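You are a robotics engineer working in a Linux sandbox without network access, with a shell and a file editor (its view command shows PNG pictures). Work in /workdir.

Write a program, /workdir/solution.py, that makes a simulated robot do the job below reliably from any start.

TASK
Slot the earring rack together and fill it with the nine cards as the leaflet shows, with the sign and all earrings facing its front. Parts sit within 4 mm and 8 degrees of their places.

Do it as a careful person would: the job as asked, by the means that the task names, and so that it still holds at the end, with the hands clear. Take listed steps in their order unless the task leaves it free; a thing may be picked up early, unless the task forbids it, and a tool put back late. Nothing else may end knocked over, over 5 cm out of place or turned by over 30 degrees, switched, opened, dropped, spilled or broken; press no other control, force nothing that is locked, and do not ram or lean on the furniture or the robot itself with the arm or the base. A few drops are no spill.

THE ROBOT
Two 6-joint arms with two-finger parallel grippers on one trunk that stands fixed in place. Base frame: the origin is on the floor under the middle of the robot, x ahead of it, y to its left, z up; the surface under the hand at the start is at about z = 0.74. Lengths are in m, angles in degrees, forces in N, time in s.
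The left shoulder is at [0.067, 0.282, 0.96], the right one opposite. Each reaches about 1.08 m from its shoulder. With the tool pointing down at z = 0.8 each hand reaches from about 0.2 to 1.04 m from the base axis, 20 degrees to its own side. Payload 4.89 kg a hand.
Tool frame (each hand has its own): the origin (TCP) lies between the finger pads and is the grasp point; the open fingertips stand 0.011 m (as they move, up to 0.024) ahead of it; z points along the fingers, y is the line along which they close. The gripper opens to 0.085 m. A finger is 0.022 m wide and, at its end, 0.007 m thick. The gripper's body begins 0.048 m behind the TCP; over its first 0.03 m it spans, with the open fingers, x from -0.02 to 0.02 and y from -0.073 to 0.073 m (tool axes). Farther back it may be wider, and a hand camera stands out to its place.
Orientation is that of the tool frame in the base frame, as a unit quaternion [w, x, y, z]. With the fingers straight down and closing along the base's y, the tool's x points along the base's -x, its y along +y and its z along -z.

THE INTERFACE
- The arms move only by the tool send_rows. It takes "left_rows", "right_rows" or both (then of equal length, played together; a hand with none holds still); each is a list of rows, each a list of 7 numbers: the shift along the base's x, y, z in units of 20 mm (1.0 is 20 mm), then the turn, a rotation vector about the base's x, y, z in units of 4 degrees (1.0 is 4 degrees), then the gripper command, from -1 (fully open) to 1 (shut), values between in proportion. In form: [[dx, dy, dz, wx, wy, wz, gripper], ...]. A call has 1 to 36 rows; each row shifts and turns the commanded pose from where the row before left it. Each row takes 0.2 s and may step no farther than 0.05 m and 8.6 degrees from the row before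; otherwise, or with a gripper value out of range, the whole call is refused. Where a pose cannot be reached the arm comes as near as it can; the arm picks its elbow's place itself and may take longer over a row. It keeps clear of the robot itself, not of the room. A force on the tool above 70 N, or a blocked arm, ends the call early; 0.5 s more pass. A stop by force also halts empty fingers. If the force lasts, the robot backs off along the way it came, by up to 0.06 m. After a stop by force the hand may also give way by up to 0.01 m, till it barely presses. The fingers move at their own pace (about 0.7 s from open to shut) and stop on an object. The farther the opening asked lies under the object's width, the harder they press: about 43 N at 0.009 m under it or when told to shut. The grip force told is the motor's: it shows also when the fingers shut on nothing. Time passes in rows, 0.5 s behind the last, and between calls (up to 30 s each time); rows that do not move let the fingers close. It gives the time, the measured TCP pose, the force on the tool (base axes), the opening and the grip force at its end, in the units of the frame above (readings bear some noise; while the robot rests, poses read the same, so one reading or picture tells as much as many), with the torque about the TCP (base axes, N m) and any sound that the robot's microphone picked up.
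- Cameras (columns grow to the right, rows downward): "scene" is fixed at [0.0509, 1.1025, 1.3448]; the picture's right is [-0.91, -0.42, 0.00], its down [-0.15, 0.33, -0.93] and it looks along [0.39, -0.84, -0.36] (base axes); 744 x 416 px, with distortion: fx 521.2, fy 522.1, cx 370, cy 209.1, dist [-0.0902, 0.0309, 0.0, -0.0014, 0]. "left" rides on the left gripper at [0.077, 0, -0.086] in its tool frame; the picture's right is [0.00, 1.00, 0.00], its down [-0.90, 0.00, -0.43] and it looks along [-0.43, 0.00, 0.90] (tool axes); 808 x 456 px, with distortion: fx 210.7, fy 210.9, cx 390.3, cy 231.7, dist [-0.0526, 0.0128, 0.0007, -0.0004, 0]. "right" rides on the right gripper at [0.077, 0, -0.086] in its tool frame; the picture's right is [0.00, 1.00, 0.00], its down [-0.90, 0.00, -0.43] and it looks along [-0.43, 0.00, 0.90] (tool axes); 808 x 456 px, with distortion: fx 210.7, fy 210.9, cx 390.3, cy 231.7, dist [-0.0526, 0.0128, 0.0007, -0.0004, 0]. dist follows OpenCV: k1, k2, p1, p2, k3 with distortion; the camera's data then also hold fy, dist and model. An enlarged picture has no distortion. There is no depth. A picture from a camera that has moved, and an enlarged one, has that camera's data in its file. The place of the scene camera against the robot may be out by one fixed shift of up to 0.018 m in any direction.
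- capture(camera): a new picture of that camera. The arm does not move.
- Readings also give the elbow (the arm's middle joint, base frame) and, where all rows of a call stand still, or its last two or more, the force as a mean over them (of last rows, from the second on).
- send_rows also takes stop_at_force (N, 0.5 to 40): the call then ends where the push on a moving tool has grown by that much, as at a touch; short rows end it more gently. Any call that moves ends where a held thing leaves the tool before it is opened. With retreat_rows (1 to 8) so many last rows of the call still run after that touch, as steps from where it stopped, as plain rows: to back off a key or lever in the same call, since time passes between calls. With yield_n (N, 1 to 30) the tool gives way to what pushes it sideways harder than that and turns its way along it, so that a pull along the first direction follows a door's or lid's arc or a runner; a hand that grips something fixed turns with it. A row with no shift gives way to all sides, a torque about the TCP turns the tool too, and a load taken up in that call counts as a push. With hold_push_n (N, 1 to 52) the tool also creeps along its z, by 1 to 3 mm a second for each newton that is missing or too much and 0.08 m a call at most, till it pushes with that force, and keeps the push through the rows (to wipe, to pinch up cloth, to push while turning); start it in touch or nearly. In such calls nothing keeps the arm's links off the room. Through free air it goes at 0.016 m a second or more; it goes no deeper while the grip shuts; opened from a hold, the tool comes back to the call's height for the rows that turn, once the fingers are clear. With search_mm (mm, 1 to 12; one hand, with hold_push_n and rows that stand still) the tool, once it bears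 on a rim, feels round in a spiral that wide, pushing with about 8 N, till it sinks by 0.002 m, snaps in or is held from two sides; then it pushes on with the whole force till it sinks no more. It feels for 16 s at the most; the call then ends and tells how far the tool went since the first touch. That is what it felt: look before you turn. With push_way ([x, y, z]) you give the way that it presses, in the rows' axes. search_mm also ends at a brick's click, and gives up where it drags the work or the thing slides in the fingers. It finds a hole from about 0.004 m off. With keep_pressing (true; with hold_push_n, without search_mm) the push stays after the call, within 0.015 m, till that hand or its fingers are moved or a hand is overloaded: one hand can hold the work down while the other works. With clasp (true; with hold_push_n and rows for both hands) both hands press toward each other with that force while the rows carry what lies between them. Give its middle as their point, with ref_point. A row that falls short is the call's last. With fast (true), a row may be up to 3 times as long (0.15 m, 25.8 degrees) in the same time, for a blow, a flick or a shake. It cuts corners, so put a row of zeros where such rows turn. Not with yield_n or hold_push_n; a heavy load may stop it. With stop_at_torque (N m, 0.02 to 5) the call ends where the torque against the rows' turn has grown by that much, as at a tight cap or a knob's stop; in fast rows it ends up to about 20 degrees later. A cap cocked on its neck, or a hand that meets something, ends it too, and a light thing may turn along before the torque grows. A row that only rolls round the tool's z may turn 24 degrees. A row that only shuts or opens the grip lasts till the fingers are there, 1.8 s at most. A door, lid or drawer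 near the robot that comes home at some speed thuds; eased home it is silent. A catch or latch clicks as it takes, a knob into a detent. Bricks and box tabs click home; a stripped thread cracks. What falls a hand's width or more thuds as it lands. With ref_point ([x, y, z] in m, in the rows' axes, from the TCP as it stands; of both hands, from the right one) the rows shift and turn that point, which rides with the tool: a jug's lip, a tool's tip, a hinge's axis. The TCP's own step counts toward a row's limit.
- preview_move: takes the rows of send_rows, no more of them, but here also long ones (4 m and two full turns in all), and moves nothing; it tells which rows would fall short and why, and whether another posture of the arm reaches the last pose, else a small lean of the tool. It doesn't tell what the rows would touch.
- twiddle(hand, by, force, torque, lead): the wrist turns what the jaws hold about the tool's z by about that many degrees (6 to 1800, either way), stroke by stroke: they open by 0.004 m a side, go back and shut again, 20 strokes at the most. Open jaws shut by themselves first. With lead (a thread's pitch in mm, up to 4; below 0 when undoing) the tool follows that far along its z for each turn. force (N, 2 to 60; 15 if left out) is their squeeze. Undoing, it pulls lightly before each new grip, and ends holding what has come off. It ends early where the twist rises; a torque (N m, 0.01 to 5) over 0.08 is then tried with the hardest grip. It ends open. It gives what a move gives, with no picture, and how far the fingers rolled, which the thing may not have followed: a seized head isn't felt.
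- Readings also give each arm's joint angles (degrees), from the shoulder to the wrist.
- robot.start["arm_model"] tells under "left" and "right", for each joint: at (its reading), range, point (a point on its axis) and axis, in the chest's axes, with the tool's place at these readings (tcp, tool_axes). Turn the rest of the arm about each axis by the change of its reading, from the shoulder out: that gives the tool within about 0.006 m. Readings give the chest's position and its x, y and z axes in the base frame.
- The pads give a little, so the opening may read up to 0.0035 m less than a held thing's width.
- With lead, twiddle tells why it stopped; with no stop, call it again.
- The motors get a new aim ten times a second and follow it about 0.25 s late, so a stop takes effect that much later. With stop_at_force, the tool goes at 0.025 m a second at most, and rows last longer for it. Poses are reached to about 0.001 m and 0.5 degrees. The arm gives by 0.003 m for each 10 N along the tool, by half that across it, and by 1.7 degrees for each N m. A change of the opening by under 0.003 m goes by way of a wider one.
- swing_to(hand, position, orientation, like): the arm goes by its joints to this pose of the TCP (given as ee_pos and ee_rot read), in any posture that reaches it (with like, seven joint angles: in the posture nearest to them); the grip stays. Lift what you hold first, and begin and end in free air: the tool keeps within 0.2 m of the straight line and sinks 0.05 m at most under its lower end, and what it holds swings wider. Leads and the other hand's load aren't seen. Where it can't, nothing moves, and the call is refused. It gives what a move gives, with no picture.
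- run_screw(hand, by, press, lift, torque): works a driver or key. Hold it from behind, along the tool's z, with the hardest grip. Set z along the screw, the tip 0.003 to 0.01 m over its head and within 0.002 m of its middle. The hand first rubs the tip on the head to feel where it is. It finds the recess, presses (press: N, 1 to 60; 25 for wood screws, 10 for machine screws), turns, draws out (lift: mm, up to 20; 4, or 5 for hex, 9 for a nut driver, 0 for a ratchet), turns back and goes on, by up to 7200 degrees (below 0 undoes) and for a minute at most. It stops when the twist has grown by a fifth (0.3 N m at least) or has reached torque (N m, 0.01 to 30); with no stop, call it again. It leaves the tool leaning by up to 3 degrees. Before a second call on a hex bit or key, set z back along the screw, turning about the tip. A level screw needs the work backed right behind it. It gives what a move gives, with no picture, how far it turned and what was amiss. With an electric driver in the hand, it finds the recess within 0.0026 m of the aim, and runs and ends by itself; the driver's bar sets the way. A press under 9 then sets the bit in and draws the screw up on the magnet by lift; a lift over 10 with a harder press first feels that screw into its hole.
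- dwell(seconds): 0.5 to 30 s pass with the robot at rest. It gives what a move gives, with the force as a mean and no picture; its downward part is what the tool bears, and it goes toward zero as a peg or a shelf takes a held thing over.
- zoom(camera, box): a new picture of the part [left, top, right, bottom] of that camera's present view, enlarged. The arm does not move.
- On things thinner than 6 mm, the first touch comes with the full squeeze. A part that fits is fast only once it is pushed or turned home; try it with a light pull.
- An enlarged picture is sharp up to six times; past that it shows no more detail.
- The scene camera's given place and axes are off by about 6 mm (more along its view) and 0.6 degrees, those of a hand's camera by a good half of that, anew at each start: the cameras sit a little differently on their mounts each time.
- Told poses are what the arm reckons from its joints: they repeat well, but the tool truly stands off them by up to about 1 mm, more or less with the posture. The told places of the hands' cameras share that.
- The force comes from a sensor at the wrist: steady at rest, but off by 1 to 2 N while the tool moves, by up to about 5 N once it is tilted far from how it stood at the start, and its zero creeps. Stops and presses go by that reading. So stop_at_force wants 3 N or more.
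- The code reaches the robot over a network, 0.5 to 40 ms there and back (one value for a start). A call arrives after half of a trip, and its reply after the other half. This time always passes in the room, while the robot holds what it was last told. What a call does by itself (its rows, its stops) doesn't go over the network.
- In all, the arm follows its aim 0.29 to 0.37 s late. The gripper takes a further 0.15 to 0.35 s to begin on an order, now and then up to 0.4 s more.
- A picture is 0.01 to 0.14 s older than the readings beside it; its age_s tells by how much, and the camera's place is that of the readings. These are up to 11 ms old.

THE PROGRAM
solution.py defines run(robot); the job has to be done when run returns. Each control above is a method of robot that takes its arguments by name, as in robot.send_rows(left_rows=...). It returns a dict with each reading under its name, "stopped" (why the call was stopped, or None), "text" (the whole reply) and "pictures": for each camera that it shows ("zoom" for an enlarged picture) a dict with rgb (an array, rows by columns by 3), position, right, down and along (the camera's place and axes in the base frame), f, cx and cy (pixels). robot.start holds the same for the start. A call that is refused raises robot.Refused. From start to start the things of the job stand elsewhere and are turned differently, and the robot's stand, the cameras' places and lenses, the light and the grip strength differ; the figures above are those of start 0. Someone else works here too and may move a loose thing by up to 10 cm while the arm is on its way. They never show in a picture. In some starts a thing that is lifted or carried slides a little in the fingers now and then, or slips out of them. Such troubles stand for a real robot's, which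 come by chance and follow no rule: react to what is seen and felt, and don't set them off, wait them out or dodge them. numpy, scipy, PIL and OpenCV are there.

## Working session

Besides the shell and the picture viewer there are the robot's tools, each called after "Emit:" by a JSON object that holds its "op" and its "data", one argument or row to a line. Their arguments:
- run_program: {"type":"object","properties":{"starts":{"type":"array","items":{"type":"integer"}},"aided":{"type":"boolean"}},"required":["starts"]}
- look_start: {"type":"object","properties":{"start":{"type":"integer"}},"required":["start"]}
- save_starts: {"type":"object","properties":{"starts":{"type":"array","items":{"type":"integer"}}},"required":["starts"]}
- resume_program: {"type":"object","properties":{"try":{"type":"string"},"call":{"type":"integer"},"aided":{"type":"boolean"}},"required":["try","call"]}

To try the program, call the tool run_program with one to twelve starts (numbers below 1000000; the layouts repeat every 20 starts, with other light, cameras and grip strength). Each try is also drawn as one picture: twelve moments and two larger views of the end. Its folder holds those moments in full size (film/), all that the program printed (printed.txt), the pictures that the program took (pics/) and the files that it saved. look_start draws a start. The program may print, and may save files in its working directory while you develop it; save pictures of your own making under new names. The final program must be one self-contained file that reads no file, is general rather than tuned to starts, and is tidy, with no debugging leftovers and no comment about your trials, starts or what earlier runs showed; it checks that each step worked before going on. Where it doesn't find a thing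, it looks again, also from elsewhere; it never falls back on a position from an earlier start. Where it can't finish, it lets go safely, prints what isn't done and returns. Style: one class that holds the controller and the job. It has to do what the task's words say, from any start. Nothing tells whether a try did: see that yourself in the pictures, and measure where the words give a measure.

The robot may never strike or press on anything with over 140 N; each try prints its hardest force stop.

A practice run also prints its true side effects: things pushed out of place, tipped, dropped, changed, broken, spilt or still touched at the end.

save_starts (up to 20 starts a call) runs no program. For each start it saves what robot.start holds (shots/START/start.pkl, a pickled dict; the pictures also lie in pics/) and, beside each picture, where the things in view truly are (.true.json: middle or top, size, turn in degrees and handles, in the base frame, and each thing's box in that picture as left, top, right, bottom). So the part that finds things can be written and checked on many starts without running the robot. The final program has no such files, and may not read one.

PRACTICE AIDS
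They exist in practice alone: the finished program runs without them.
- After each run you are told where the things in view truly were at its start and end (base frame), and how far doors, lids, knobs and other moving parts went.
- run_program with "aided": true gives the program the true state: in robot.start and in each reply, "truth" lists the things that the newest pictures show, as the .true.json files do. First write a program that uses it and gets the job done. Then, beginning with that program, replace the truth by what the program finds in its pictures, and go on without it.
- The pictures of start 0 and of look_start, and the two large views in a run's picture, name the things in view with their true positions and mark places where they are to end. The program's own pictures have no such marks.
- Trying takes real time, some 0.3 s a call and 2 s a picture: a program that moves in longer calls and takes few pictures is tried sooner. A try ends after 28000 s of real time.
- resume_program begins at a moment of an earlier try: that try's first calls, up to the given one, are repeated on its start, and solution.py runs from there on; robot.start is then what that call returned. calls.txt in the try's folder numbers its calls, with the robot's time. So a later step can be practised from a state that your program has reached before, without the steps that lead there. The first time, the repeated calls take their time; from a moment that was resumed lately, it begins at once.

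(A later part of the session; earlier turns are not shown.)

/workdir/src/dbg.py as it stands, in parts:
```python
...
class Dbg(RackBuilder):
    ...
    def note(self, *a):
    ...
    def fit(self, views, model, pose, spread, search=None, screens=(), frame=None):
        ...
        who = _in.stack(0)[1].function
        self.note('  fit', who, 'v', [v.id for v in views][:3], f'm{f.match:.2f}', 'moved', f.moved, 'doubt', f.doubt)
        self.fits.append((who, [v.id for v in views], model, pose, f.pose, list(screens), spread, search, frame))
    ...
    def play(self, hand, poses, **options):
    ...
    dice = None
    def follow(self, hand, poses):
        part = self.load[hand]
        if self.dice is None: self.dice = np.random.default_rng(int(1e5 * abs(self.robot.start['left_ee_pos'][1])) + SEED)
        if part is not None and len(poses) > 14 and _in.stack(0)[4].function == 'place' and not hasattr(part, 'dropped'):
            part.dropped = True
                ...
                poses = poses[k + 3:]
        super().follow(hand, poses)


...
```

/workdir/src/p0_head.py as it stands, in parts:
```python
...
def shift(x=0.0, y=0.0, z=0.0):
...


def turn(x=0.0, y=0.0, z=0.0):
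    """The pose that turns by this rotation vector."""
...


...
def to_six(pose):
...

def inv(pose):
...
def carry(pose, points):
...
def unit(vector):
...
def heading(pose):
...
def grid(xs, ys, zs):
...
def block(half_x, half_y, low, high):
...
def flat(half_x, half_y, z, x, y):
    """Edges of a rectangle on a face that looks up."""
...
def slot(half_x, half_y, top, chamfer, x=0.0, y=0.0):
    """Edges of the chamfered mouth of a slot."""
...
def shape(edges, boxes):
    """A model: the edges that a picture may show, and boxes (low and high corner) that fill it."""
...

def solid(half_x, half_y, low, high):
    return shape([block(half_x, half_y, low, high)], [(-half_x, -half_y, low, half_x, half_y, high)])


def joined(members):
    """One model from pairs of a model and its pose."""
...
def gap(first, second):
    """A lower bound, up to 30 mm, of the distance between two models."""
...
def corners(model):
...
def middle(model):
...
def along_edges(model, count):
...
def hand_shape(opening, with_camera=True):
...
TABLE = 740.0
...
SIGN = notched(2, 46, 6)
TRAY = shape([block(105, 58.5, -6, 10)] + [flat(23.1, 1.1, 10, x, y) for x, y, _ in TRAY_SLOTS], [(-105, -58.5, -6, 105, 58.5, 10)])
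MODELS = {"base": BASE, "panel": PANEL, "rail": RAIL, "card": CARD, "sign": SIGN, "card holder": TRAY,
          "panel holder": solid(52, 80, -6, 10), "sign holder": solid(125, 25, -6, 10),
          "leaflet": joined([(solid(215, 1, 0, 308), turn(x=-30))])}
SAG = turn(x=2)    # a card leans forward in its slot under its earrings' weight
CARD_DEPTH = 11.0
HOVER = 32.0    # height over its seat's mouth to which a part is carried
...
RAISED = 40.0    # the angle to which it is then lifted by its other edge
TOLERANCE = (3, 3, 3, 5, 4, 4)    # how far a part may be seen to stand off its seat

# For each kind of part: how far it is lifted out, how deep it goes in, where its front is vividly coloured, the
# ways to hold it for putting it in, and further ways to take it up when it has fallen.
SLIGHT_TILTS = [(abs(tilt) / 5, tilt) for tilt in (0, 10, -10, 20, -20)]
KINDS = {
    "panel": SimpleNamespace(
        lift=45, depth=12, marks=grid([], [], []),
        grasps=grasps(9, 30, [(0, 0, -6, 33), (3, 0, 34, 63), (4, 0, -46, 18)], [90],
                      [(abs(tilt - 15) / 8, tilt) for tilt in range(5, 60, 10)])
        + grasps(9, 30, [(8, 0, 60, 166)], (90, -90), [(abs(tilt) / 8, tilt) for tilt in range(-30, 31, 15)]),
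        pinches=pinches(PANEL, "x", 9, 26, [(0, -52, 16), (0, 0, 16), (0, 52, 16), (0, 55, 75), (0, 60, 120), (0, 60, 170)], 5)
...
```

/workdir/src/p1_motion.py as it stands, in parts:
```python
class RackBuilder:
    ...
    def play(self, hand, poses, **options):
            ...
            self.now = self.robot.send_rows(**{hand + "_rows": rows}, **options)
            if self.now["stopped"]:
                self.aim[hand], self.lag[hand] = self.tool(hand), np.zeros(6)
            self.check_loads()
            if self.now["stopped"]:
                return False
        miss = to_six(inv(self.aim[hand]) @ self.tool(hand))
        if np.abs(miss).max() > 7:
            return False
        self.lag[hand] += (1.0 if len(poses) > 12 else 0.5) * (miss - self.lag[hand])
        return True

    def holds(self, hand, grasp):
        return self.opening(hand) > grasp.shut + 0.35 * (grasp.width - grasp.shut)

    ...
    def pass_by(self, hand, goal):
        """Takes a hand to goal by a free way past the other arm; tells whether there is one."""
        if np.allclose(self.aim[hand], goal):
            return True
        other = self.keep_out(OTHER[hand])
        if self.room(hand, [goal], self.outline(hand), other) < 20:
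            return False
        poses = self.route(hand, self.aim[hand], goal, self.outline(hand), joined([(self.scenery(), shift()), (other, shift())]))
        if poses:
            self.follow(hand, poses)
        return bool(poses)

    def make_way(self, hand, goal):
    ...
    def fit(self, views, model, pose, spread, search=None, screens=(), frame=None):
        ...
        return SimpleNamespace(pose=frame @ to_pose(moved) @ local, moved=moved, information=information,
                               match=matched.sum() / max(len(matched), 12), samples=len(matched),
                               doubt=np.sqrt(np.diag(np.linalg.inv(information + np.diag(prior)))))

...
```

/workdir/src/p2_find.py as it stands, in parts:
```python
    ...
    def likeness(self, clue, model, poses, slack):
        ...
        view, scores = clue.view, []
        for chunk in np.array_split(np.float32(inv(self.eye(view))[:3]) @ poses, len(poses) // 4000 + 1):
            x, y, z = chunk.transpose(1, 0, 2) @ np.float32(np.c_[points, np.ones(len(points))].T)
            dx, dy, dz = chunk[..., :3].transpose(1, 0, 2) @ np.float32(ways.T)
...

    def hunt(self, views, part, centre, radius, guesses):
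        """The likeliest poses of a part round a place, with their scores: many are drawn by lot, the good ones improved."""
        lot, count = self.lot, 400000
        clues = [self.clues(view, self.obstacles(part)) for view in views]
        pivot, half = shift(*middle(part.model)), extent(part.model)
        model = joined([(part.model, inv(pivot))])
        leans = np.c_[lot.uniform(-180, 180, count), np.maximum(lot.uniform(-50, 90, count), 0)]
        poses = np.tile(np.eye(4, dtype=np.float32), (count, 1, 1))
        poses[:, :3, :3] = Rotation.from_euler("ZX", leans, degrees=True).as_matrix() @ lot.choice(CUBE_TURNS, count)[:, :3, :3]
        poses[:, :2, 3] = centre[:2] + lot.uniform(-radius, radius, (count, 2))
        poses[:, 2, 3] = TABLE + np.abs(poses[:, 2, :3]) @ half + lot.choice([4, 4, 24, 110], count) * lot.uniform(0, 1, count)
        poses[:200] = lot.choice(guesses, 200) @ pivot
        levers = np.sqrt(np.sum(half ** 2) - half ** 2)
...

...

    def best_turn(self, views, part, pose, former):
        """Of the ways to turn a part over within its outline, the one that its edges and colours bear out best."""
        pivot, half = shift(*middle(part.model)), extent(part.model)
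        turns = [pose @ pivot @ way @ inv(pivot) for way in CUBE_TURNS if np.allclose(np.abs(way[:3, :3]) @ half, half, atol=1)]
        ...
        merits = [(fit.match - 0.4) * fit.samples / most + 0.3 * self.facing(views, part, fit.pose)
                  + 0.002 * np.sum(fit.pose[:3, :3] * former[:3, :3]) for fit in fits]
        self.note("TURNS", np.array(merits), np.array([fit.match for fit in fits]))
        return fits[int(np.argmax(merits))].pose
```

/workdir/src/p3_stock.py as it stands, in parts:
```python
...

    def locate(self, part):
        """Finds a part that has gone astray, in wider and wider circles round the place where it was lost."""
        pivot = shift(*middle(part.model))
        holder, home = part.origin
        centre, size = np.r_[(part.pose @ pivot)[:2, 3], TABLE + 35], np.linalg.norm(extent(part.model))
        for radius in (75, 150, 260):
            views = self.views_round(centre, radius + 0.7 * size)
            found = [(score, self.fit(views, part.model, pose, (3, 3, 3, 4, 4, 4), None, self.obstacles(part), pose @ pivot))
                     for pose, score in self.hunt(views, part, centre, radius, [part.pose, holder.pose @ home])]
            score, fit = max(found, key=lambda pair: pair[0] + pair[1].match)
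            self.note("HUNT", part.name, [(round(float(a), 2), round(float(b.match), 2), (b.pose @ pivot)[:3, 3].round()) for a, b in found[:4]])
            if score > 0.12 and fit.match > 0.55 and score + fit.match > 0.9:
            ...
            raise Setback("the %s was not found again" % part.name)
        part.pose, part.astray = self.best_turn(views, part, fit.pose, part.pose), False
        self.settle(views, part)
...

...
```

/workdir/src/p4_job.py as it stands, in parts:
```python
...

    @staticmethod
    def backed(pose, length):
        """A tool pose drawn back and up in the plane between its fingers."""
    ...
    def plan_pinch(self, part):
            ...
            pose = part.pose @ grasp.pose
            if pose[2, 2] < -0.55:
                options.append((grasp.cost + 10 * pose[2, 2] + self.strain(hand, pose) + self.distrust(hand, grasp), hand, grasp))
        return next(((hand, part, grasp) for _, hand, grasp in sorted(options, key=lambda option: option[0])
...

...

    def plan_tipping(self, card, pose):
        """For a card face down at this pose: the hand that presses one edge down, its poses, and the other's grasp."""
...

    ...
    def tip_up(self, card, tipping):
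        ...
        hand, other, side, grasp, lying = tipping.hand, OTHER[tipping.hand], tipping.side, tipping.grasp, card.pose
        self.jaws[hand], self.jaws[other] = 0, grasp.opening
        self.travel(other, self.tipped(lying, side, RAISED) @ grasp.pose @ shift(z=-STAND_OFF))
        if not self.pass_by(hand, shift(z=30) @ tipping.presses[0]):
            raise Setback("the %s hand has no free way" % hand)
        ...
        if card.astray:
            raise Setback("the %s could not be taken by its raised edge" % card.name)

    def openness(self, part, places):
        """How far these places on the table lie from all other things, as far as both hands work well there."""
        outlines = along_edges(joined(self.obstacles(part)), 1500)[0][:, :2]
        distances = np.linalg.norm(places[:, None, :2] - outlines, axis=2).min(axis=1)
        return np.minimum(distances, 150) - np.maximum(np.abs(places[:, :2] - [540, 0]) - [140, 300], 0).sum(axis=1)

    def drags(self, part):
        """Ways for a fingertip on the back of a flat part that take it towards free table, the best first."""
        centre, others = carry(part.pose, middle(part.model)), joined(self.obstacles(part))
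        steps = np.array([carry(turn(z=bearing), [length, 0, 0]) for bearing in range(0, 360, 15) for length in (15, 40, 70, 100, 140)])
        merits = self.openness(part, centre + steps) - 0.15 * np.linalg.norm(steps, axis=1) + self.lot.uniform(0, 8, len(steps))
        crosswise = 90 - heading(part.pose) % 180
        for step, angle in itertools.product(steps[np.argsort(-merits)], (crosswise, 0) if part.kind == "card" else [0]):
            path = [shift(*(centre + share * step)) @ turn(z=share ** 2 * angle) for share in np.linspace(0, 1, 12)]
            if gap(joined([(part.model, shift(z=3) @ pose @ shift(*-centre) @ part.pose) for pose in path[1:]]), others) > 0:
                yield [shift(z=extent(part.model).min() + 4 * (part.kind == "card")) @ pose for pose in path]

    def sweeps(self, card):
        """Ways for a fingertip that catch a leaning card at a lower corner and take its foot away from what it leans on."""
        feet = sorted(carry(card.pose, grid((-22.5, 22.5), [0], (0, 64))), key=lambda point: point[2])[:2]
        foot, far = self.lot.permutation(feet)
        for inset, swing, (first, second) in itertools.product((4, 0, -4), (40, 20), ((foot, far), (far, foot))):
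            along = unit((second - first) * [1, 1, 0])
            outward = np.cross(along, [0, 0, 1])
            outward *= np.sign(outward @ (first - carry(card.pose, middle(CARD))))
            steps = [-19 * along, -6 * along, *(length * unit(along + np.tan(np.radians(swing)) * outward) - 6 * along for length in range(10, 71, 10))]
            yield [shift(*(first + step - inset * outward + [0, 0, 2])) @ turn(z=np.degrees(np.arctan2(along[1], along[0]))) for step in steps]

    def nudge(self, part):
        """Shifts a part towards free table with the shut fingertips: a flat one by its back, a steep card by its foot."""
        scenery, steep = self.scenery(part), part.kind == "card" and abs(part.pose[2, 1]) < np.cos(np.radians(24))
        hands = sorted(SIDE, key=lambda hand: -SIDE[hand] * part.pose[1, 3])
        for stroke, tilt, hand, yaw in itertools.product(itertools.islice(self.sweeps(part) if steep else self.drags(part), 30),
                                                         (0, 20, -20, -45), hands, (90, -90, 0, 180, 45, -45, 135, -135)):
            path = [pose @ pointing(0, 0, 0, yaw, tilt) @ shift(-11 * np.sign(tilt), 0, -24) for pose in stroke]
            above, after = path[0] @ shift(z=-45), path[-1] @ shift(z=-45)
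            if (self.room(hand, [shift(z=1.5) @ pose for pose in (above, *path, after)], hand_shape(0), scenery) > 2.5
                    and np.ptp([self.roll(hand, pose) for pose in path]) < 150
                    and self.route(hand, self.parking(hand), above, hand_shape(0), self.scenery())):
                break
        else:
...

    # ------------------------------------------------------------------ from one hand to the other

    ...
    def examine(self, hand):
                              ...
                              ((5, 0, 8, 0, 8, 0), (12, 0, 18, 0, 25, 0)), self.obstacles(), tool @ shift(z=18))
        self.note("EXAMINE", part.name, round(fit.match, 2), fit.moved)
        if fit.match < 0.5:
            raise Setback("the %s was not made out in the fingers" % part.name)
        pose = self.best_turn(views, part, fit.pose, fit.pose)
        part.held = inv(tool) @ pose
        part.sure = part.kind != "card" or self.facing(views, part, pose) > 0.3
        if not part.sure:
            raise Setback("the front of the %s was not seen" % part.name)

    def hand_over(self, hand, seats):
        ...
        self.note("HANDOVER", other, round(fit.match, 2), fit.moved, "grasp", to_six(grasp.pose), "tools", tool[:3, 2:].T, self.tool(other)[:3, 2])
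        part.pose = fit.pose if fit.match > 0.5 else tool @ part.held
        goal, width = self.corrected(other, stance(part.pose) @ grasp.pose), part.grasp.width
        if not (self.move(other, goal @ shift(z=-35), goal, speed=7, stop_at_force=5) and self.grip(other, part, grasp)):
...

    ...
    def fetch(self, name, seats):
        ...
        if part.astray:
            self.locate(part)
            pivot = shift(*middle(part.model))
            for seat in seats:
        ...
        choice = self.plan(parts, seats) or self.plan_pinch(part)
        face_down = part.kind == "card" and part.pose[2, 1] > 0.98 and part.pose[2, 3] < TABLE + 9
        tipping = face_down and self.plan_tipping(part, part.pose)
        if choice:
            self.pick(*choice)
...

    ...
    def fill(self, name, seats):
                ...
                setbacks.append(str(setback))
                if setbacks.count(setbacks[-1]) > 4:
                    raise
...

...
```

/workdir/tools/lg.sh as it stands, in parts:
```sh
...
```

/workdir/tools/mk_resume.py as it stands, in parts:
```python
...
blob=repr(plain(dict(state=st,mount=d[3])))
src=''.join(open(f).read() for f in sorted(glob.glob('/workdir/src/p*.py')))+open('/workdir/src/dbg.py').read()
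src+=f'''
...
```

View /workdir/view/a.jpg

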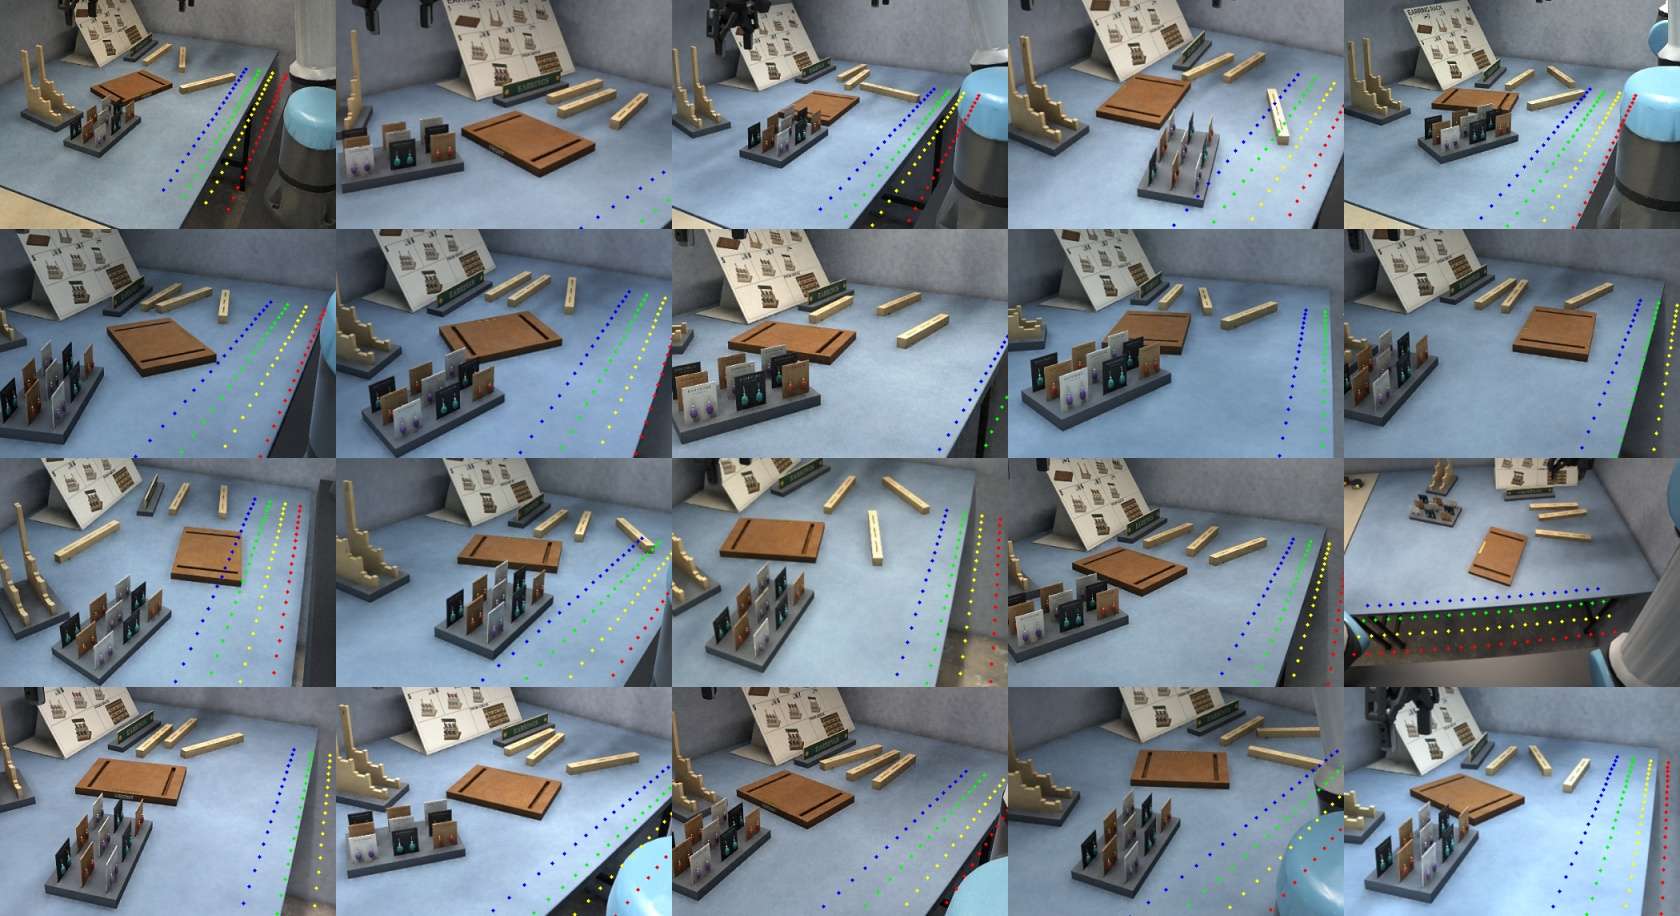

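```bash
cd /workdir/tools && cat > t_hold.py <<'EOF'
from off import *
best={}
for run in ('015_start2','015_start5','015_start0'):
    n=len(glob.glob(f'/workdir/runs/{run}/v*.pkl'))
    for i in list(range(30,min(n,120),2))+list(range(max(n-12,1),n+1)):
        d=pickle.load(open(f'/workdir/runs/{run}/v{i:03d}.pkl','rb')); pic=d[1]; E=RackBuilder.camera_pose(pic)@d[3][d[0]]
        T=d[4]['things']
        for k,t in enumerate(T):
            if t['kind'] in('panel holder','sign holder') and not any(u['host']==k for u in T):
                s=carry(inv(E)@t['pose'],corners(MODELS[t['kind']])); u=s[:,:2]/s[:,2:]*pic['f']+[pic['cx'],pic['cy']]
                if s[:,2].min()>0 and u.min()>0 and u[:,0].max()<808 and u[:,1].max()<456:
                    a=np.ptp(u,axis=0).prod()*abs(unit(E[:3,3]-t['pose'][:3,3])[2])
                    if a>best.get(t['kind'],(0,))[0]: best[t['kind']]=(a,run,i,k)
print(best); ims=[]
for kind,(a,run,i,k) in best.items():
    b,v=restore(run,i); t=b.things[k]; b.refit([v],t,(4,4,.5,.1,.1,2),(6,6,0,0,0,3))
    g=np.dstack(np.meshgrid(np.arange(-140,140,0.25),np.arange(-90,90,0.25))); P=np.dstack([g,np.full(g.shape[:2],10)])
    u=b.project(v,carry(t.pose,P))[0].astype(np.float32); ims.append(cv2.remap(v.rgb[:,:,::-1],u,None,cv2.INTER_CUBIC))
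sheet(ims,2,0.8,flip=False)
EOF
python3 t_hold.py
```

```text
{'panel holder': (np.float64(67055.6998796523), '015_start0', 116, 5), 'sign holder': (np.float64(24243.58602280643), '015_start0', 186, 8)}
```

View /workdir/view/a.jpg

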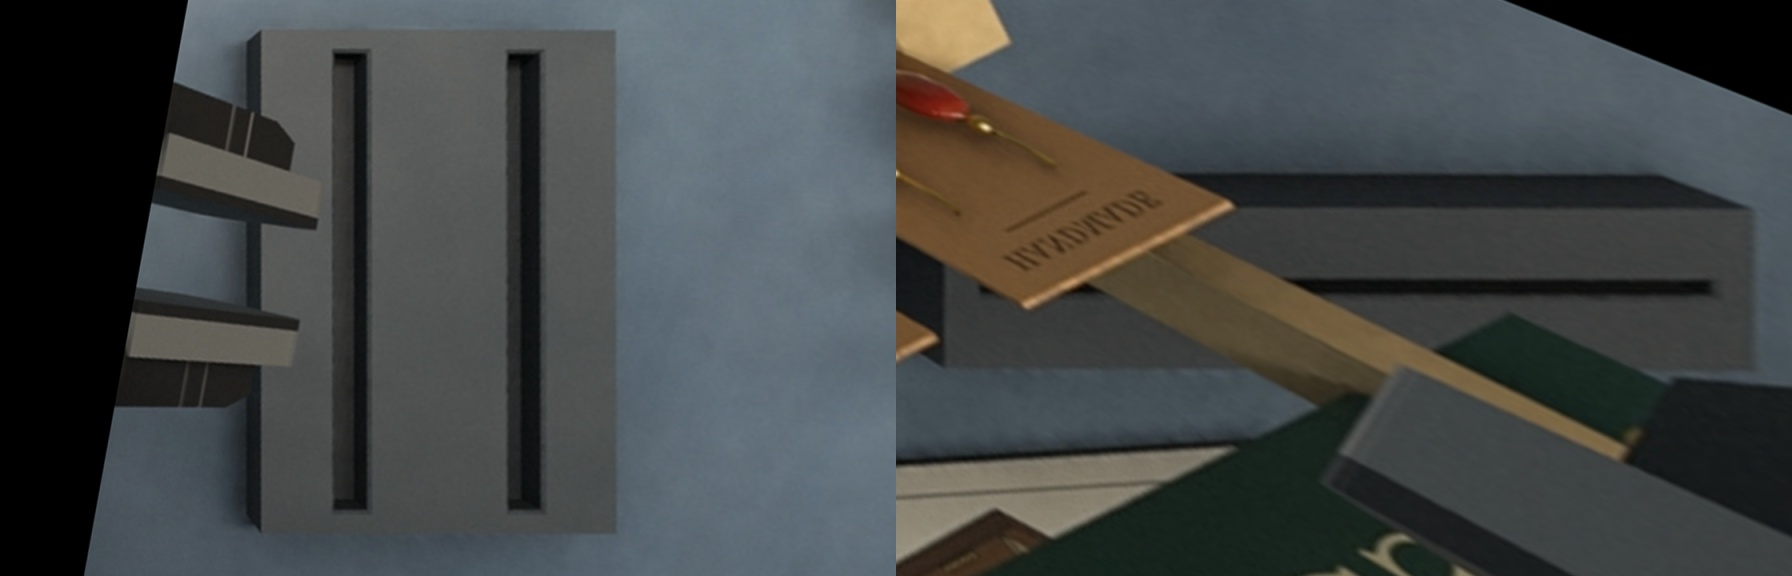

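```bash
cd /workdir && cp -r src src_bak_015 && sh tools/lg.sh 015_start11 | grep -E "TURNS|EXAMINE|LOCATE|HUNT|HANDOVER|SETBACK|PICK|held" | sed -n '/HUNT/,$p' | cut -c1-260 | head -30
```

```text
[146 t354] HUNT rail [(0.28, 0.62, array([559., -286., 756.])), (0.28, 0.81, array([557., -286., 752.])), (0.26, 0.55, array([561., -291., 755.])), (0.26, 0.68, array([554., -287., 755.]))]
[146 t354] TURNS [0.17 0.17 0.3 0.3 -0.07 0.18 0.18 -0.08] [0.66 0.66 0.81 0.81 0.32 0.81 0.81 0.32]
[146 t354] LOCATE rail [556.7 -286.57 751. ] y [-0. -0. -1.] z [-0.95 -0.31 0. ] False False
[146 t354] PICK rail [567.65 -283.05 751. ] right tip [-50. 3.48 11.5 ] z [0. 1. -0.] w 23 world z [-0. -0. -1.]
[151 t375] held [1.12 0.24 1.8 ] 90
[152 t381] held [-0.35 0.58 1.4 ] 66
[153 t384] held [-0.34 0.62 1.48] 66
[155 t384] EXAMINE rail 0.71 [-0.91 -0.1 0.57 -0.25 -0.27 0.27]
[155 t384] TURNS [0.05 0.05 0.35 0.35 0.25 0.38 0.38 0.24] [0.52 0.52 0.75 0.75 0.65 0.87 0.87 0.65]
[156 t390] held [-1.61 -0.46 1.51] 66
[157 t398] held [0.86 -1.29 -0.07] 153
[159 t409] held [1. -1.14 0.02] 153
[160 t411] held [0.99 -1.25 0.1 ] 153
[161 t411] HANDOVER left 0.06 [-0.68 0.28 0.15 0.07 -0.11 0.1 ] grasp [4.17 0. 30.64 -0. -170. -0. ] tools [[0.51 0.86 0.02]
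[162 t414] held [0.95 -1.23 0.02] 153
[163 t416] held [1.47 -0.8 0.2 ] 153
[164 t417] held [1.47 -0.01 0.11] 151
[165 t420] held [0.82 0.34 0.64] 151
[167 t430] held [1.47 -0.01 0.11] 151
[169 t442] held [2.79 0.17 -2.95] 90
[170 t447] held [1.83 0.47 -2.94] 90
[172 t449] held [1.7 1.12 -2.17] 90
[175 t451] held [1.62 0.41 -2.54] 90
[178 t453] held [2.35 0.29 -2.82] 90
[181 t455] held [1.87 1.23 -2.64] 89
[182 t456] held [1.7 0.94 -2.44] 89
[183 t459] held [1.61 0.94 -2.24] 89
[184 t462] held [1.49 0.93 -2.04] 88
[187 t464] held [2.21 0.57 -1.87] 89
[190 t466] held [1.85 0.44 -2.64] 89
```

```bash
cd /workdir && cat tools/hunts.py | head -40; grep -h "HUNT" runs/015_start12/log.txt runs/015_start0/log.txt | cut -c1-250 | head -24
```

```text
import re,glob,sys,numpy as np
rows=[]
for d in sorted(glob.glob(f'/workdir/runs/{sys.argv[1]}*')):
    T=[]; last=None
    L=open(d+'/log.txt').read().split('\n')
    for i,l in enumerate(L):
        m=re.search(r'TRUTH (.*?) \[(.*?)\]',l)
        if m: T.append((m.group(1),np.array(m.group(2).split(),float)))
        if 'HUNT' in l:
            c=[(float(a),float(b),np.array(p.split(','),float)) for a,b,p in re.findall(r'\((-?[\d.]+), ([\d.]+), array\(\[(.*?)\]',l)]
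            s,mm,p=max(c,key=lambda c:c[0]+c[1])
            name=re.search(r'HUNT (\w+)',l).group(1)
            dist=min([np.linalg.norm(p-t) for n,t in T if name in n] or [999])
            rows.append((s,mm,dist,d[-7:],l[1:l.index(' ')],p))
ok=[r for r in rows if r[2]<7]; bad=[r for r in rows if r[2]>=7]
print(len(ok),len(bad))
print('true, lowest sums',[(r[0],r[1],r[3],r[4]) for r in sorted(ok,key=lambda r:r[0]+r[1])[:12]])
print('false, highest sums',[(r[0],r[1],round(r[2]),r[3],r[4]) for r in sorted(bad,key=lambda r:-r[0]-r[1])[:22]])
[245 t591 r995] HUNT white card [(0.23, 0.56, array([654., -89., 830.])), (0.21, 0.66, array([672., -84., 829.])), (0.19, 0.58, array([665., -94., 818.])), (0.19, 0.62, array([664., -88., 819.]))]
[255 t631 r1064] HUNT white card [(0.21, 0.85, array([664., -91., 821.])), (0.18, 0.41, array([ 725., -114.,  778.])), (0.17, 0.44, array([ 751., -108.,  778.])), (0.16, 0.38, array([ 709., -120.,  784.]))]
[118 t290 r434] HUNT rail [(0.39, 0.82, array([ 441., -158.,  752.])), (0.31, 0.62, array([ 437., -165.,  752.])), (0.31, 0.58, array([ 447., -150.,  752.])), (0.27, 0.54, array([ 451., -146.,  752.]))]
[170 t432 r653] HUNT black card [(0.21, 0.5, array([598., 189., 790.])), (0.21, 0.51, array([607., 230., 780.])), (0.21, 0.42, array([599., 199., 780.])), (0.2, 0.53, array([600., 201., 782.]))]
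[180 t465 r711] HUNT black card [(0.21, 0.46, array([748., 256., 756.])), (0.21, 0.44, array([618.,  40., 784.])), (0.19, 0.57, array([751., 232., 780.])), (0.19, 0.45, array([756., 255., 761.]))]
[190 t500 r776] HUNT black card [(0.26, 0.48, array([609.,  20., 785.])), (0.25, 0.48, array([613.,  19., 778.])), (0.25, 0.56, array([612.,  17., 779.])), (0.24, 0.59, array([606.,   4., 778.]))]
[200 t536 r831] HUNT black card [(0.24, 0.6, array([608., 245., 780.])), (0.23, 0.39, array([598., 200., 780.])), (0.23, 0.52, array([607., 233., 780.])), (0.23, 0.39, array([599., 202., 790.]))]
[210 t571 r946] HUNT black card [(0.22, 0.5, array([622.,  40., 778.])), (0.21, 0.47, array([625.,  45., 778.])), (0.19, 0.43, array([623.,  48., 783.])), (0.19, 0.6, array([625.,  47., 779.]))]
[220 t608 r1027] HUNT black card [(0.25, 0.58, array([602.,   4., 784.])), (0.24, 0.55, array([609.,  21., 787.])), (0.24, 0.53, array([613.,  17., 776.])), (0.24, 0.62, array([611.,  11., 778.]))]
[230 t646 r1077] HUNT black card [(0.25, 0.42, array([608., 235., 792.])), (0.24, 0.5, array([607., 227., 779.])), (0.24, 0.49, array([607., 235., 788.])), (0.24, 0.52, array([607., 235., 783.]))]
[240 t682 r1127] HUNT black card [(0.19, 0.47, array([747., 236., 785.])), (0.19, 0.37, array([620.,  43., 786.])), (0.18, 0.65, array([748., 256., 756.])), (0.18, 0.57, array([752., 233., 780.]))]
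[250 t718 r1197] HUNT black card [(0.27, 0.53, array([615.,  24., 780.])), (0.25, 0.56, array([614.,  20., 776.])), (0.25, 0.57, array([606.,   2., 779.])), (0.25, 0.54, array([615.,  33., 786.]))]
[260 t757 r1230] HUNT black card [(0.23, 0.56, array([598., 190., 791.])), (0.23, 0.44, array([599., 200., 781.])), (0.22, 0.52, array([599., 202., 786.])), (0.22, 0.45, array([599., 206., 796.]))]
[270 t791 r1290] HUNT black card [(0.21, 0.43, array([620.,  42., 783.])), (0.19, 0.48, array([615.,  33., 787.])), (0.19, 0.55, array([599., 198., 794.])), (0.18, 0.46, array([756., 234., 786.]))]
[280 t829 r1348] HUNT black card [(0.26, 0.72, array([796., 223., 776.])), (0.25, 0.71, array([783., 226., 777.])), (0.24, 0.63, array([612.,  13., 779.])), (0.24, 0.59, array([603.,  -4., 779.]))]
[307 t905 r1422] HUNT black card [(0.32, 0.6, array([841., 238., 758.])), (0.3, 0.5, array([757., 254., 758.])), (0.3, 0.51, array([825., 241., 758.])), (0.3, 0.49, array([820., 242., 758.]))]
[434 t1181 r1713] HUNT brown card [(0.49, 0.89, array([678., 257., 753.])), (0.4, 0.7, array([601., 190., 779.]))]
```

```bash
cd /workdir && python3 - <<'EOF'
def sub(path, pairs):
    s = open(path).read()
    for a, b in pairs:
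        assert s.count(a) == 1, (path, a, s.count(a))
        s = s.replace(a, b)
    open(path, 'w').write(s)

sub('src/p0_head.py', [
('''def solid(half_x, half_y, low, high):
    return shape([block(half_x, half_y, low, high)], [(-half_x, -half_y, low, half_x, half_y, high)])
''', '''def solid(half_x, half_y, low, high, slots=()):
    return shape([block(half_x, half_y, low, high), *slots], [(-half_x, -half_y, low, half_x, half_y, high)])
'''),
('''TRAY = shape([block(105, 58.5, -6, 10)] + [flat(23.1, 1.1, 10, x, y) for x, y, _ in TRAY_SLOTS], [(-105, -58.5, -6, 105, 58.5, 10)])
MODELS = {"base": BASE, "panel": PANEL, "rail": RAIL, "card": CARD, "sign": SIGN, "card holder": TRAY,
          "panel holder": solid(52, 80, -6, 10), "sign holder": solid(125, 25, -6, 10),
''', '''MODELS = {"base": BASE, "panel": PANEL, "rail": RAIL, "card": CARD, "sign": SIGN,
          "card holder": solid(105, 58.5, -6, 10, [flat(23.1, 1.1, 10, x, y) for x, y, _ in TRAY_SLOTS]),
          "panel holder": solid(55, 78, -6, 10, [slot(4.8, 70.3, 10, 1.2, x) for x in (-27, 27)]),
          "sign holder": solid(125, 25, -6, 10, [flat(112.6, 2.4, 10, 0, 0)]),
'''),
('''TOLERANCE = (3, 3, 3, 5, 4, 4)    # how far a part may be seen to stand off its seat
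''', '''TOLERANCE = (3, 3, 3, 5, 4, 4)    # how far a part may be seen to stand off its seat
SKIMS = (1.8, 19.3)    # heights at which fingertips pass just over the table, and over the base and the holders

# How shut fingers may stand to press an edge at +x down (leaning away from the card), and to push towards +x (with a cost).
PRESSERS = [turn(z=swing) @ turn(y=42) @ pointing(0, 0, 0, yaw) for swing in range(-90, 91, 30) for yaw in (0, 90, 180, 270)]
PRESSERS += [turn(y=3) @ pointing(0, 0, 0, yaw) for yaw in (0, 180)]
PUSHERS = [(abs(tilt), pointing(0, 0, 0, yaw, tilt)) for yaw in (90, -90) for tilt in (0, 15, -15, 30, -30)]
PUSHERS += [(10 + tilt / 2, turn(y=tilt) @ pointing(0, 0, 0, yaw)) for yaw in (0, 180) for tilt in (0, 18, 36)]
PUSHERS += [(30, pointing(0, 0, 0, yaw)) for yaw in range(45, 360, 90)]
FINGERTIPS = grid((-11, 11), (-7, 7), [24])    # the corners of the shut fingers' ends
'''),
])

sub('src/p1_motion.py', [
('''            if self.now["stopped"]:
                self.aim[hand], self.lag[hand] = self.tool(hand), np.zeros(6)
            self.check_loads()
            if self.now["stopped"]:
                return False
        miss = to_six(inv(self.aim[hand]) @ self.tool(hand))
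        if np.abs(miss).max() > 7:
            return False
        self.lag[hand] +=''', '''            miss = to_six(inv(self.aim[hand]) @ self.tool(hand))
            halted = self.now["stopped"] or (first + 36 >= len(poses) and np.abs(miss).max() > 7)
            if halted:
                self.aim[hand], self.lag[hand] = self.tool(hand), np.zeros(6)
            self.check_loads()
            if halted:
                return False
        self.lag[hand] +='''),
('''    def follow(self, hand, poses):
        if not self.play(hand, poses):
            raise Setback("the %s hand was held up: %s" % (hand, self.now["stopped"] or "it fell short"))
''', '''    def follow(self, hand, poses, **options):
        if not self.play(hand, poses, **options):
            raise Setback("the %s hand was held up" % hand)
'''),
('''        """Takes a hand to goal by a free way past the other arm; tells whether there is one."""
''', '''        """Takes a hand to goal by a free way past the other arm, feeling along where it is tight; tells whether there is one."""
'''),
('''        other = self.keep_out(OTHER[hand])
        if self.room(hand, [goal], self.outline(hand), other) < 20:
            return False
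        poses = self.route(hand, self.aim[hand], goal, self.outline(hand), joined([(self.scenery(), shift()), (other, shift())]))
        if poses:
            self.follow(hand, poses)
        return bool(poses)
''', '''        outline, other = self.outline(hand), self.keep_out(OTHER[hand])
        if self.room(hand, [goal], outline, other) < 20:
            return False
        scenery = joined([(self.scenery(), shift()), (other, shift())])
        poses = self.route(hand, self.aim[hand], goal, outline, scenery) or []
        for tight, stretch in itertools.groupby(poses, lambda pose: self.room(hand, [pose], outline, scenery) < 7):
            self.follow(hand, list(stretch), **{"stop_at_force": 10} if tight else {})
        return bool(poses)
'''),
('''match=matched.sum() / max(len(matched), 12), samples=len(matched),
                               doubt=np.sqrt(np.diag(np.linalg.inv(information + np.diag(prior)))))''', '''match=matched.sum() / max(len(matched), 12), samples=len(matched))'''),
])

sub('src/p2_find.py', [
('''        lot, count = self.lot, 400000
''', '''        lot, count = self.lot, 400000
'''),
('''        leans = np.c_[lot.uniform(-180, 180, count), np.maximum(lot.uniform(-50, 90, count), 0)]
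        poses = np.tile(np.eye(4, dtype=np.float32), (count, 1, 1))
        poses[:, :3, :3] = Rotation.from_euler("ZX", leans, degrees=True).as_matrix() @ lot.choice(CUBE_TURNS, count)[:, :3, :3]
''', '''        poses = np.tile(np.eye(4, dtype=np.float32), (count, 1, 1))
        for chunk in np.split(poses, 20):
            leans = np.c_[lot.uniform(-180, 180, len(chunk)), np.maximum(lot.uniform(-50, 90, len(chunk)), 0)]
            chunk[:, :3, :3] = Rotation.from_euler("ZX", leans, degrees=True).as_matrix() @ lot.choice(CUBE_TURNS, len(chunk))[:, :3, :3]
'''),
('''        for chunk in np.array_split(np.float32(inv(self.eye(view))[:3]) @ poses, len(poses) // 4000 + 1):
''', '''        for some in np.array_split(poses, len(poses) // 4000 + 1):
            chunk = np.float32(inv(self.eye(view))[:3]) @ some
'''),
('''    def best_turn(self, views, part, pose, former):
        """Of the ways to turn a part over within its outline, the one that its edges and colours bear out best."""
''', '''    def best_turn(self, views, part, pose, former, trust):
        """Of the ways to turn a part over within its outline, the fit that its edges, its colours and its former pose bear out best."""
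'''),
('''+ 0.002 * np.sum(fit.pose''', '''+ trust * np.sum(fit.pose'''),
('''        return fits[int(np.argmax(merits))].pose
''', '''        return fits[int(np.argmax(merits))]
'''),
])

sub('src/p3_stock.py', [
('''    def locate(self, part):
        """Finds a part that has gone astray, in wider and wider circles round the place where it was lost."""
        pivot = shift(*middle(part.model))
        holder, home = part.origin
''', '''    def locate(self, part, seats):
        """Finds a part that has gone astray: back in its holder, in a seat, or in wider and wider circles round where it was lost."""
        pivot, screens = shift(*middle(part.model)), self.obstacles(part)
        holder, home = part.origin
        rests = [holder.pose @ home] * (holder is not part) + [self.base.pose @ seat for seat in seats]
'''),
('''            found = [(score, self.fit(views, part.model, pose, (3, 3, 3, 4, 4, 4), None, self.obstacles(part), pose @ pivot))
                     for pose, score in self.hunt(views, part, centre, radius, [part.pose, holder.pose @ home])]
''', '''            found = [(score, self.fit(views, part.model, pose, (3, 3, 3, 4, 4, 4), None, screens, pose @ pivot))
                     for pose, score in self.hunt(views, part, centre, radius, [part.pose, *rests])]
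            found += [(0.35, self.fit(views, part.model, pose, (1, 1, 2, 3, 2, 1), None, screens, pose))
                      for pose in rests if part.kind != "card" or self.facing(views, part, pose) > 0.3]
'''),
('''[(round(float(a), 2), round(float(b.match), 2), (b.pose @ pivot)[:3, 3].round()) for a, b in found[:4]])''',
 '''[(round(float(a), 2), round(float(b.match), 2), (b.pose @ pivot)[:3, 3].round()) for a, b in sorted(found, key=lambda p: -p[0] - p[1].match)[:3]])'''),
('''self.best_turn(views, part, fit.pose, part.pose), False''', '''self.best_turn(views, part, fit.pose, part.pose, 0.002).pose, False'''),
])

s = open('src/p4_job.py').read()
a = s.index('    def plan_tipping(self, card, pose):'); b = s.index('    @staticmethod\n    def withdrawn')
s = s[:a] + '''    def plan_tipping(self, card):
        """For a card that lies face down: the hand that presses one edge down, its poses, and the other's grasp."""
        scenery, shut, options = self.scenery(card), hand_shape(0), []
        for hand, side in itertools.product(SIDE, (1, -1)):
            other, pinchers = OTHER[hand], []
            for grasp in KINDS["card"].edge_pinches:
                goal = self.tipped(card.pose, side, RAISED) @ grasp.pose
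                way = [goal, goal @ shift(z=-40), goal @ shift(z=-STAND_OFF), self.withdrawn(goal)]
                if (grasp.pose[0, 2] * side > 0 and self.distrust(other, grasp) < 15
                        and self.room(other, way, hand_shape(grasp.opening), scenery) > 2.5):
                    pinchers.append((grasp, self.swept(other, way, hand_shape(grasp.opening))))
            stages = [self.tipped(card.pose, side, angle) for angle in np.linspace(0, SEESAW, 4)]
            for presser in PRESSERS if pinchers else ():
                tool = turn(z=heading(card.pose) + 90 - 90 * side) @ presser
                corner = min(FINGERTIPS, key=lambda point: carry(tool, point) @ stages[-1][:3, 1])
                presses = [shift(*carry(stage, [19.3 * side, 0.7, 32])) @ tool @ shift(*-corner) for stage in stages]
                way = [presses[0], shift(z=30) @ presses[0], self.withdrawn(presses[-1])]
                if self.room(hand, way, shut, scenery) > 2.5:
                    space = self.swept(hand, way, shut)
                    options += [(clearance + self.lot.uniform(0, 10) - self.strain(hand, presses[0]),
                                 SimpleNamespace(hand=hand, side=side, presses=presses, grasp=grasp))
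                                for grasp, pincher in pinchers if (clearance := min(gap(space, pincher), 10)) > 4]
        return max(options, key=lambda option: option[0])[1] if options else None

''' + s[b:]
a = s.index('    def openness(self, part, places):'); b = s.index('    # ------------------------------------------------------------------ from one hand to the other')
s = s[:a] + '''    def openness(self, part, places):
        """How far these places on the table lie from all other things, as far as both hands work well there."""
        outlines = along_edges(joined(self.obstacles(part)), 1500)[0][:, :2]
        distances = np.linalg.norm(places[:, None, :2] - outlines, axis=2).min(axis=1)
        stretch = np.max([np.linalg.norm((places - shoulder)[:, :2], axis=1) for shoulder in SHOULDER.values()], axis=0)
        return np.minimum(distances, 130) - 0.6 * np.maximum(stretch - 660, 0) - 5 * np.maximum(400 - places[:, 0], 0)

    def pushes(self, part):
        """Straight pushes that take a part towards free table, the best first: a hand, where it starts, and its step."""
        centre, others = carry(part.pose, middle(part.model)), joined(self.obstacles(part))
        points = carry(part.pose, corners(part.model))
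        steps = np.array([carry(turn(z=bearing), [length, 0, 0]) for bearing in range(0, 360, 15) for length in (25, 55, 90, 130)])
        merits = self.openness(part, centre + steps) - 0.1 * np.linalg.norm(steps, axis=1) + self.lot.uniform(0, 20, len(steps))
        options = []
        for step, merit in zip(steps, merits):
            moved = joined([(part.model, shift(*(share * step + [0, 0, 3])) @ part.pose) for share in np.linspace(0.2, 1, 7)])
            if gap(moved, others) > -1:
                behind = centre + (((points - centre) @ unit(step)).min() - 15) * unit(step)
                for hand, (cost, pusher), height in itertools.product(SIDE, PUSHERS, SKIMS):
                    tips = carry(pusher, FINGERTIPS)
                    low = tips[tips[:, 2] < tips[:, 2].min() + 0.1].mean(axis=0)
                    start = shift(*behind[:2], TABLE + height) @ turn(z=np.degrees(np.arctan2(step[1], step[0]))) @ shift(*-low) @ pusher
                    options.append((cost + height - merit + 3 * self.strain(hand, start), hand, start, step + 8 * unit(step)))
        return [option[1:] for option in sorted(options, key=lambda option: option[0])]

    def nudge(self, part):
        """Pushes a part towards free table with the shut fingertips."""
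        scenery, lying, shut = self.scenery(part), joined([(part.model, part.pose)]), hand_shape(0)
        for hand, start, step in self.pushes(part):
            path = [shift(*(share * step)) @ start for share in np.linspace(0, 1, 9)]
            descent = [shift(z=height) @ start for height in (45, 30, 15, 1.5)]
            if (self.room(hand, descent[-1:], shut, scenery) > 2.5 and self.room(hand, descent, shut, lying) > 1.5
                    and self.room(hand, [shift(z=1.5) @ pose for pose in path], shut, lying) < 0
                    and self.room(hand, [shift(z=rise) @ pose for pose in path for rise in (1.5, 45)], shut, scenery) > 2.5
                    and self.route(hand, self.parking(hand), descent[0], shut, self.scenery())):
                break
        else:
            raise Setback("no hand gets at the %s" % part.name)
        self.note("NUDGE", hand, carry(start, [0, 0, 24]), step, "z", start[:3, 2], "y", start[:3, 1])
        self.jaws[hand], self.failed = 0, []
        self.travel(hand, descent[0])
        start, part.astray = self.corrected(hand, start), True
        self.move(hand, start, speed=7, rest=0, stop_at_force=4)
        if self.tool(hand)[2, 3] < start[2, 3] + 3:
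            down = self.aim[hand]
            self.move(hand, shift(*step) @ down, speed=8, rest=0, stop_at_force=5)
            part.pose = shift(*(self.aim[hand] - down)[:3, 3]) @ part.pose
        self.go(hand, shift(*(-3 * unit(step) + [0, 0, 45])) @ self.aim[hand], speed=15)

''' + s[b:]
open('src/p4_job.py', 'w').write(s)

sub('src/p4_job.py', [
('''            if pose[2, 2] < -0.55:
''', '''            if pose[2, 2] < -0.55 and self.distrust(hand, grasp) < 6:
'''),
('''        self.jaws[hand], self.jaws[other] = 0, grasp.opening
        self.travel(other''', '''        self.jaws[hand], self.jaws[other] = 0, grasp.opening
        self.failed.append((other, grasp))
        self.travel(other'''),
('''            raise Setback("the %s could not be taken by its raised edge" % card.name)
''', '''            raise Setback("the %s could not be taken by its raised edge" % card.name)
        self.failed.pop()
'''),
('''        self.note("EXAMINE", part.name, round(fit.match, 2), fit.moved)
        if fit.match < 0.5:
            raise Setback("the %s was not made out in the fingers" % part.name)
        pose = self.best_turn(views, part, fit.pose, fit.pose)
        part.held = inv(tool) @ pose
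        part.sure = part.kind != "card" or self.facing(views, part, pose) > 0.3
''', '''        self.note("EXAMINE", part.name, round(fit.match, 2), fit.moved)
        fit = self.best_turn(views, part, fit.pose, fit.pose, 0.03)
        if fit.match < 0.5:
            raise Setback("the %s was not made out in the fingers" % part.name)
        part.held = inv(tool) @ fit.pose
        part.sure = part.kind != "card" or self.facing(views, part, fit.pose) > 0.3
'''),
('''        part.pose = fit.pose if fit.match > 0.5 else tool @ part.held
''', '''        part.sure = fit.match > 0.5
        part.pose = fit.pose if part.sure else tool @ part.held
'''),
('''            self.locate(part)
''', '''            self.locate(part, seats)
'''),
('''        face_down = part.kind == "card" and part.pose[2, 1] > 0.98 and part.pose[2, 3] < TABLE + 9
        tipping = face_down and self.plan_tipping(part, part.pose)
''', '''        tipping = not choice and part.kind == "card" and part.pose[2, 1] > 0.99 and self.plan_tipping(part)
'''),
('''if setbacks.count(setbacks[-1]) > 4:''', '''if setbacks.count(setbacks[-1]) > 5:'''),
])
sub('src/dbg.py', [
("'moved', f.moved, 'doubt', f.doubt)", "'moved', f.moved)"),
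("    def follow(self, hand, poses):\n", "    def follow(self, hand, poses, **options):\n"),
("        super().follow(hand, poses)\n", "        super().follow(hand, poses, **options)\n"),
])
EOF
grep -n "TRAY\b" src/*.py tools/off.py; python3 --version; sed -n '/def settle/,/def front_first/p' src/p3_stock.py
```

```text
Python 3.13.15
    def settle(self, views, part):
        """Makes the pose of a part that lies flat on the table exactly level."""
        pivot = shift(*middle(part.model))
        up = max(part.pose[:3, :3].T * np.sign(part.pose[2, :3])[:, None], key=lambda axis: axis[2])
        level = shift(*(part.pose @ pivot)[:3, 3]) @ turn(*np.degrees(np.cross(up, [0, 0, 1])))
        level = level @ shift(*-(part.pose @ pivot)[:3, 3]) @ part.pose
        height = carry(level, corners(part.model))[:, 2].min() - TABLE
        if up[2] > np.cos(np.radians(min(6, 150 / extent(part.model).max()))) and height < 3:
            part.pose = shift(z=-height) @ level
            self.refit(views, part, (3, 3, 0.01, 0.01, 0.01, 3))

    def front_first(self, views, pose):
```

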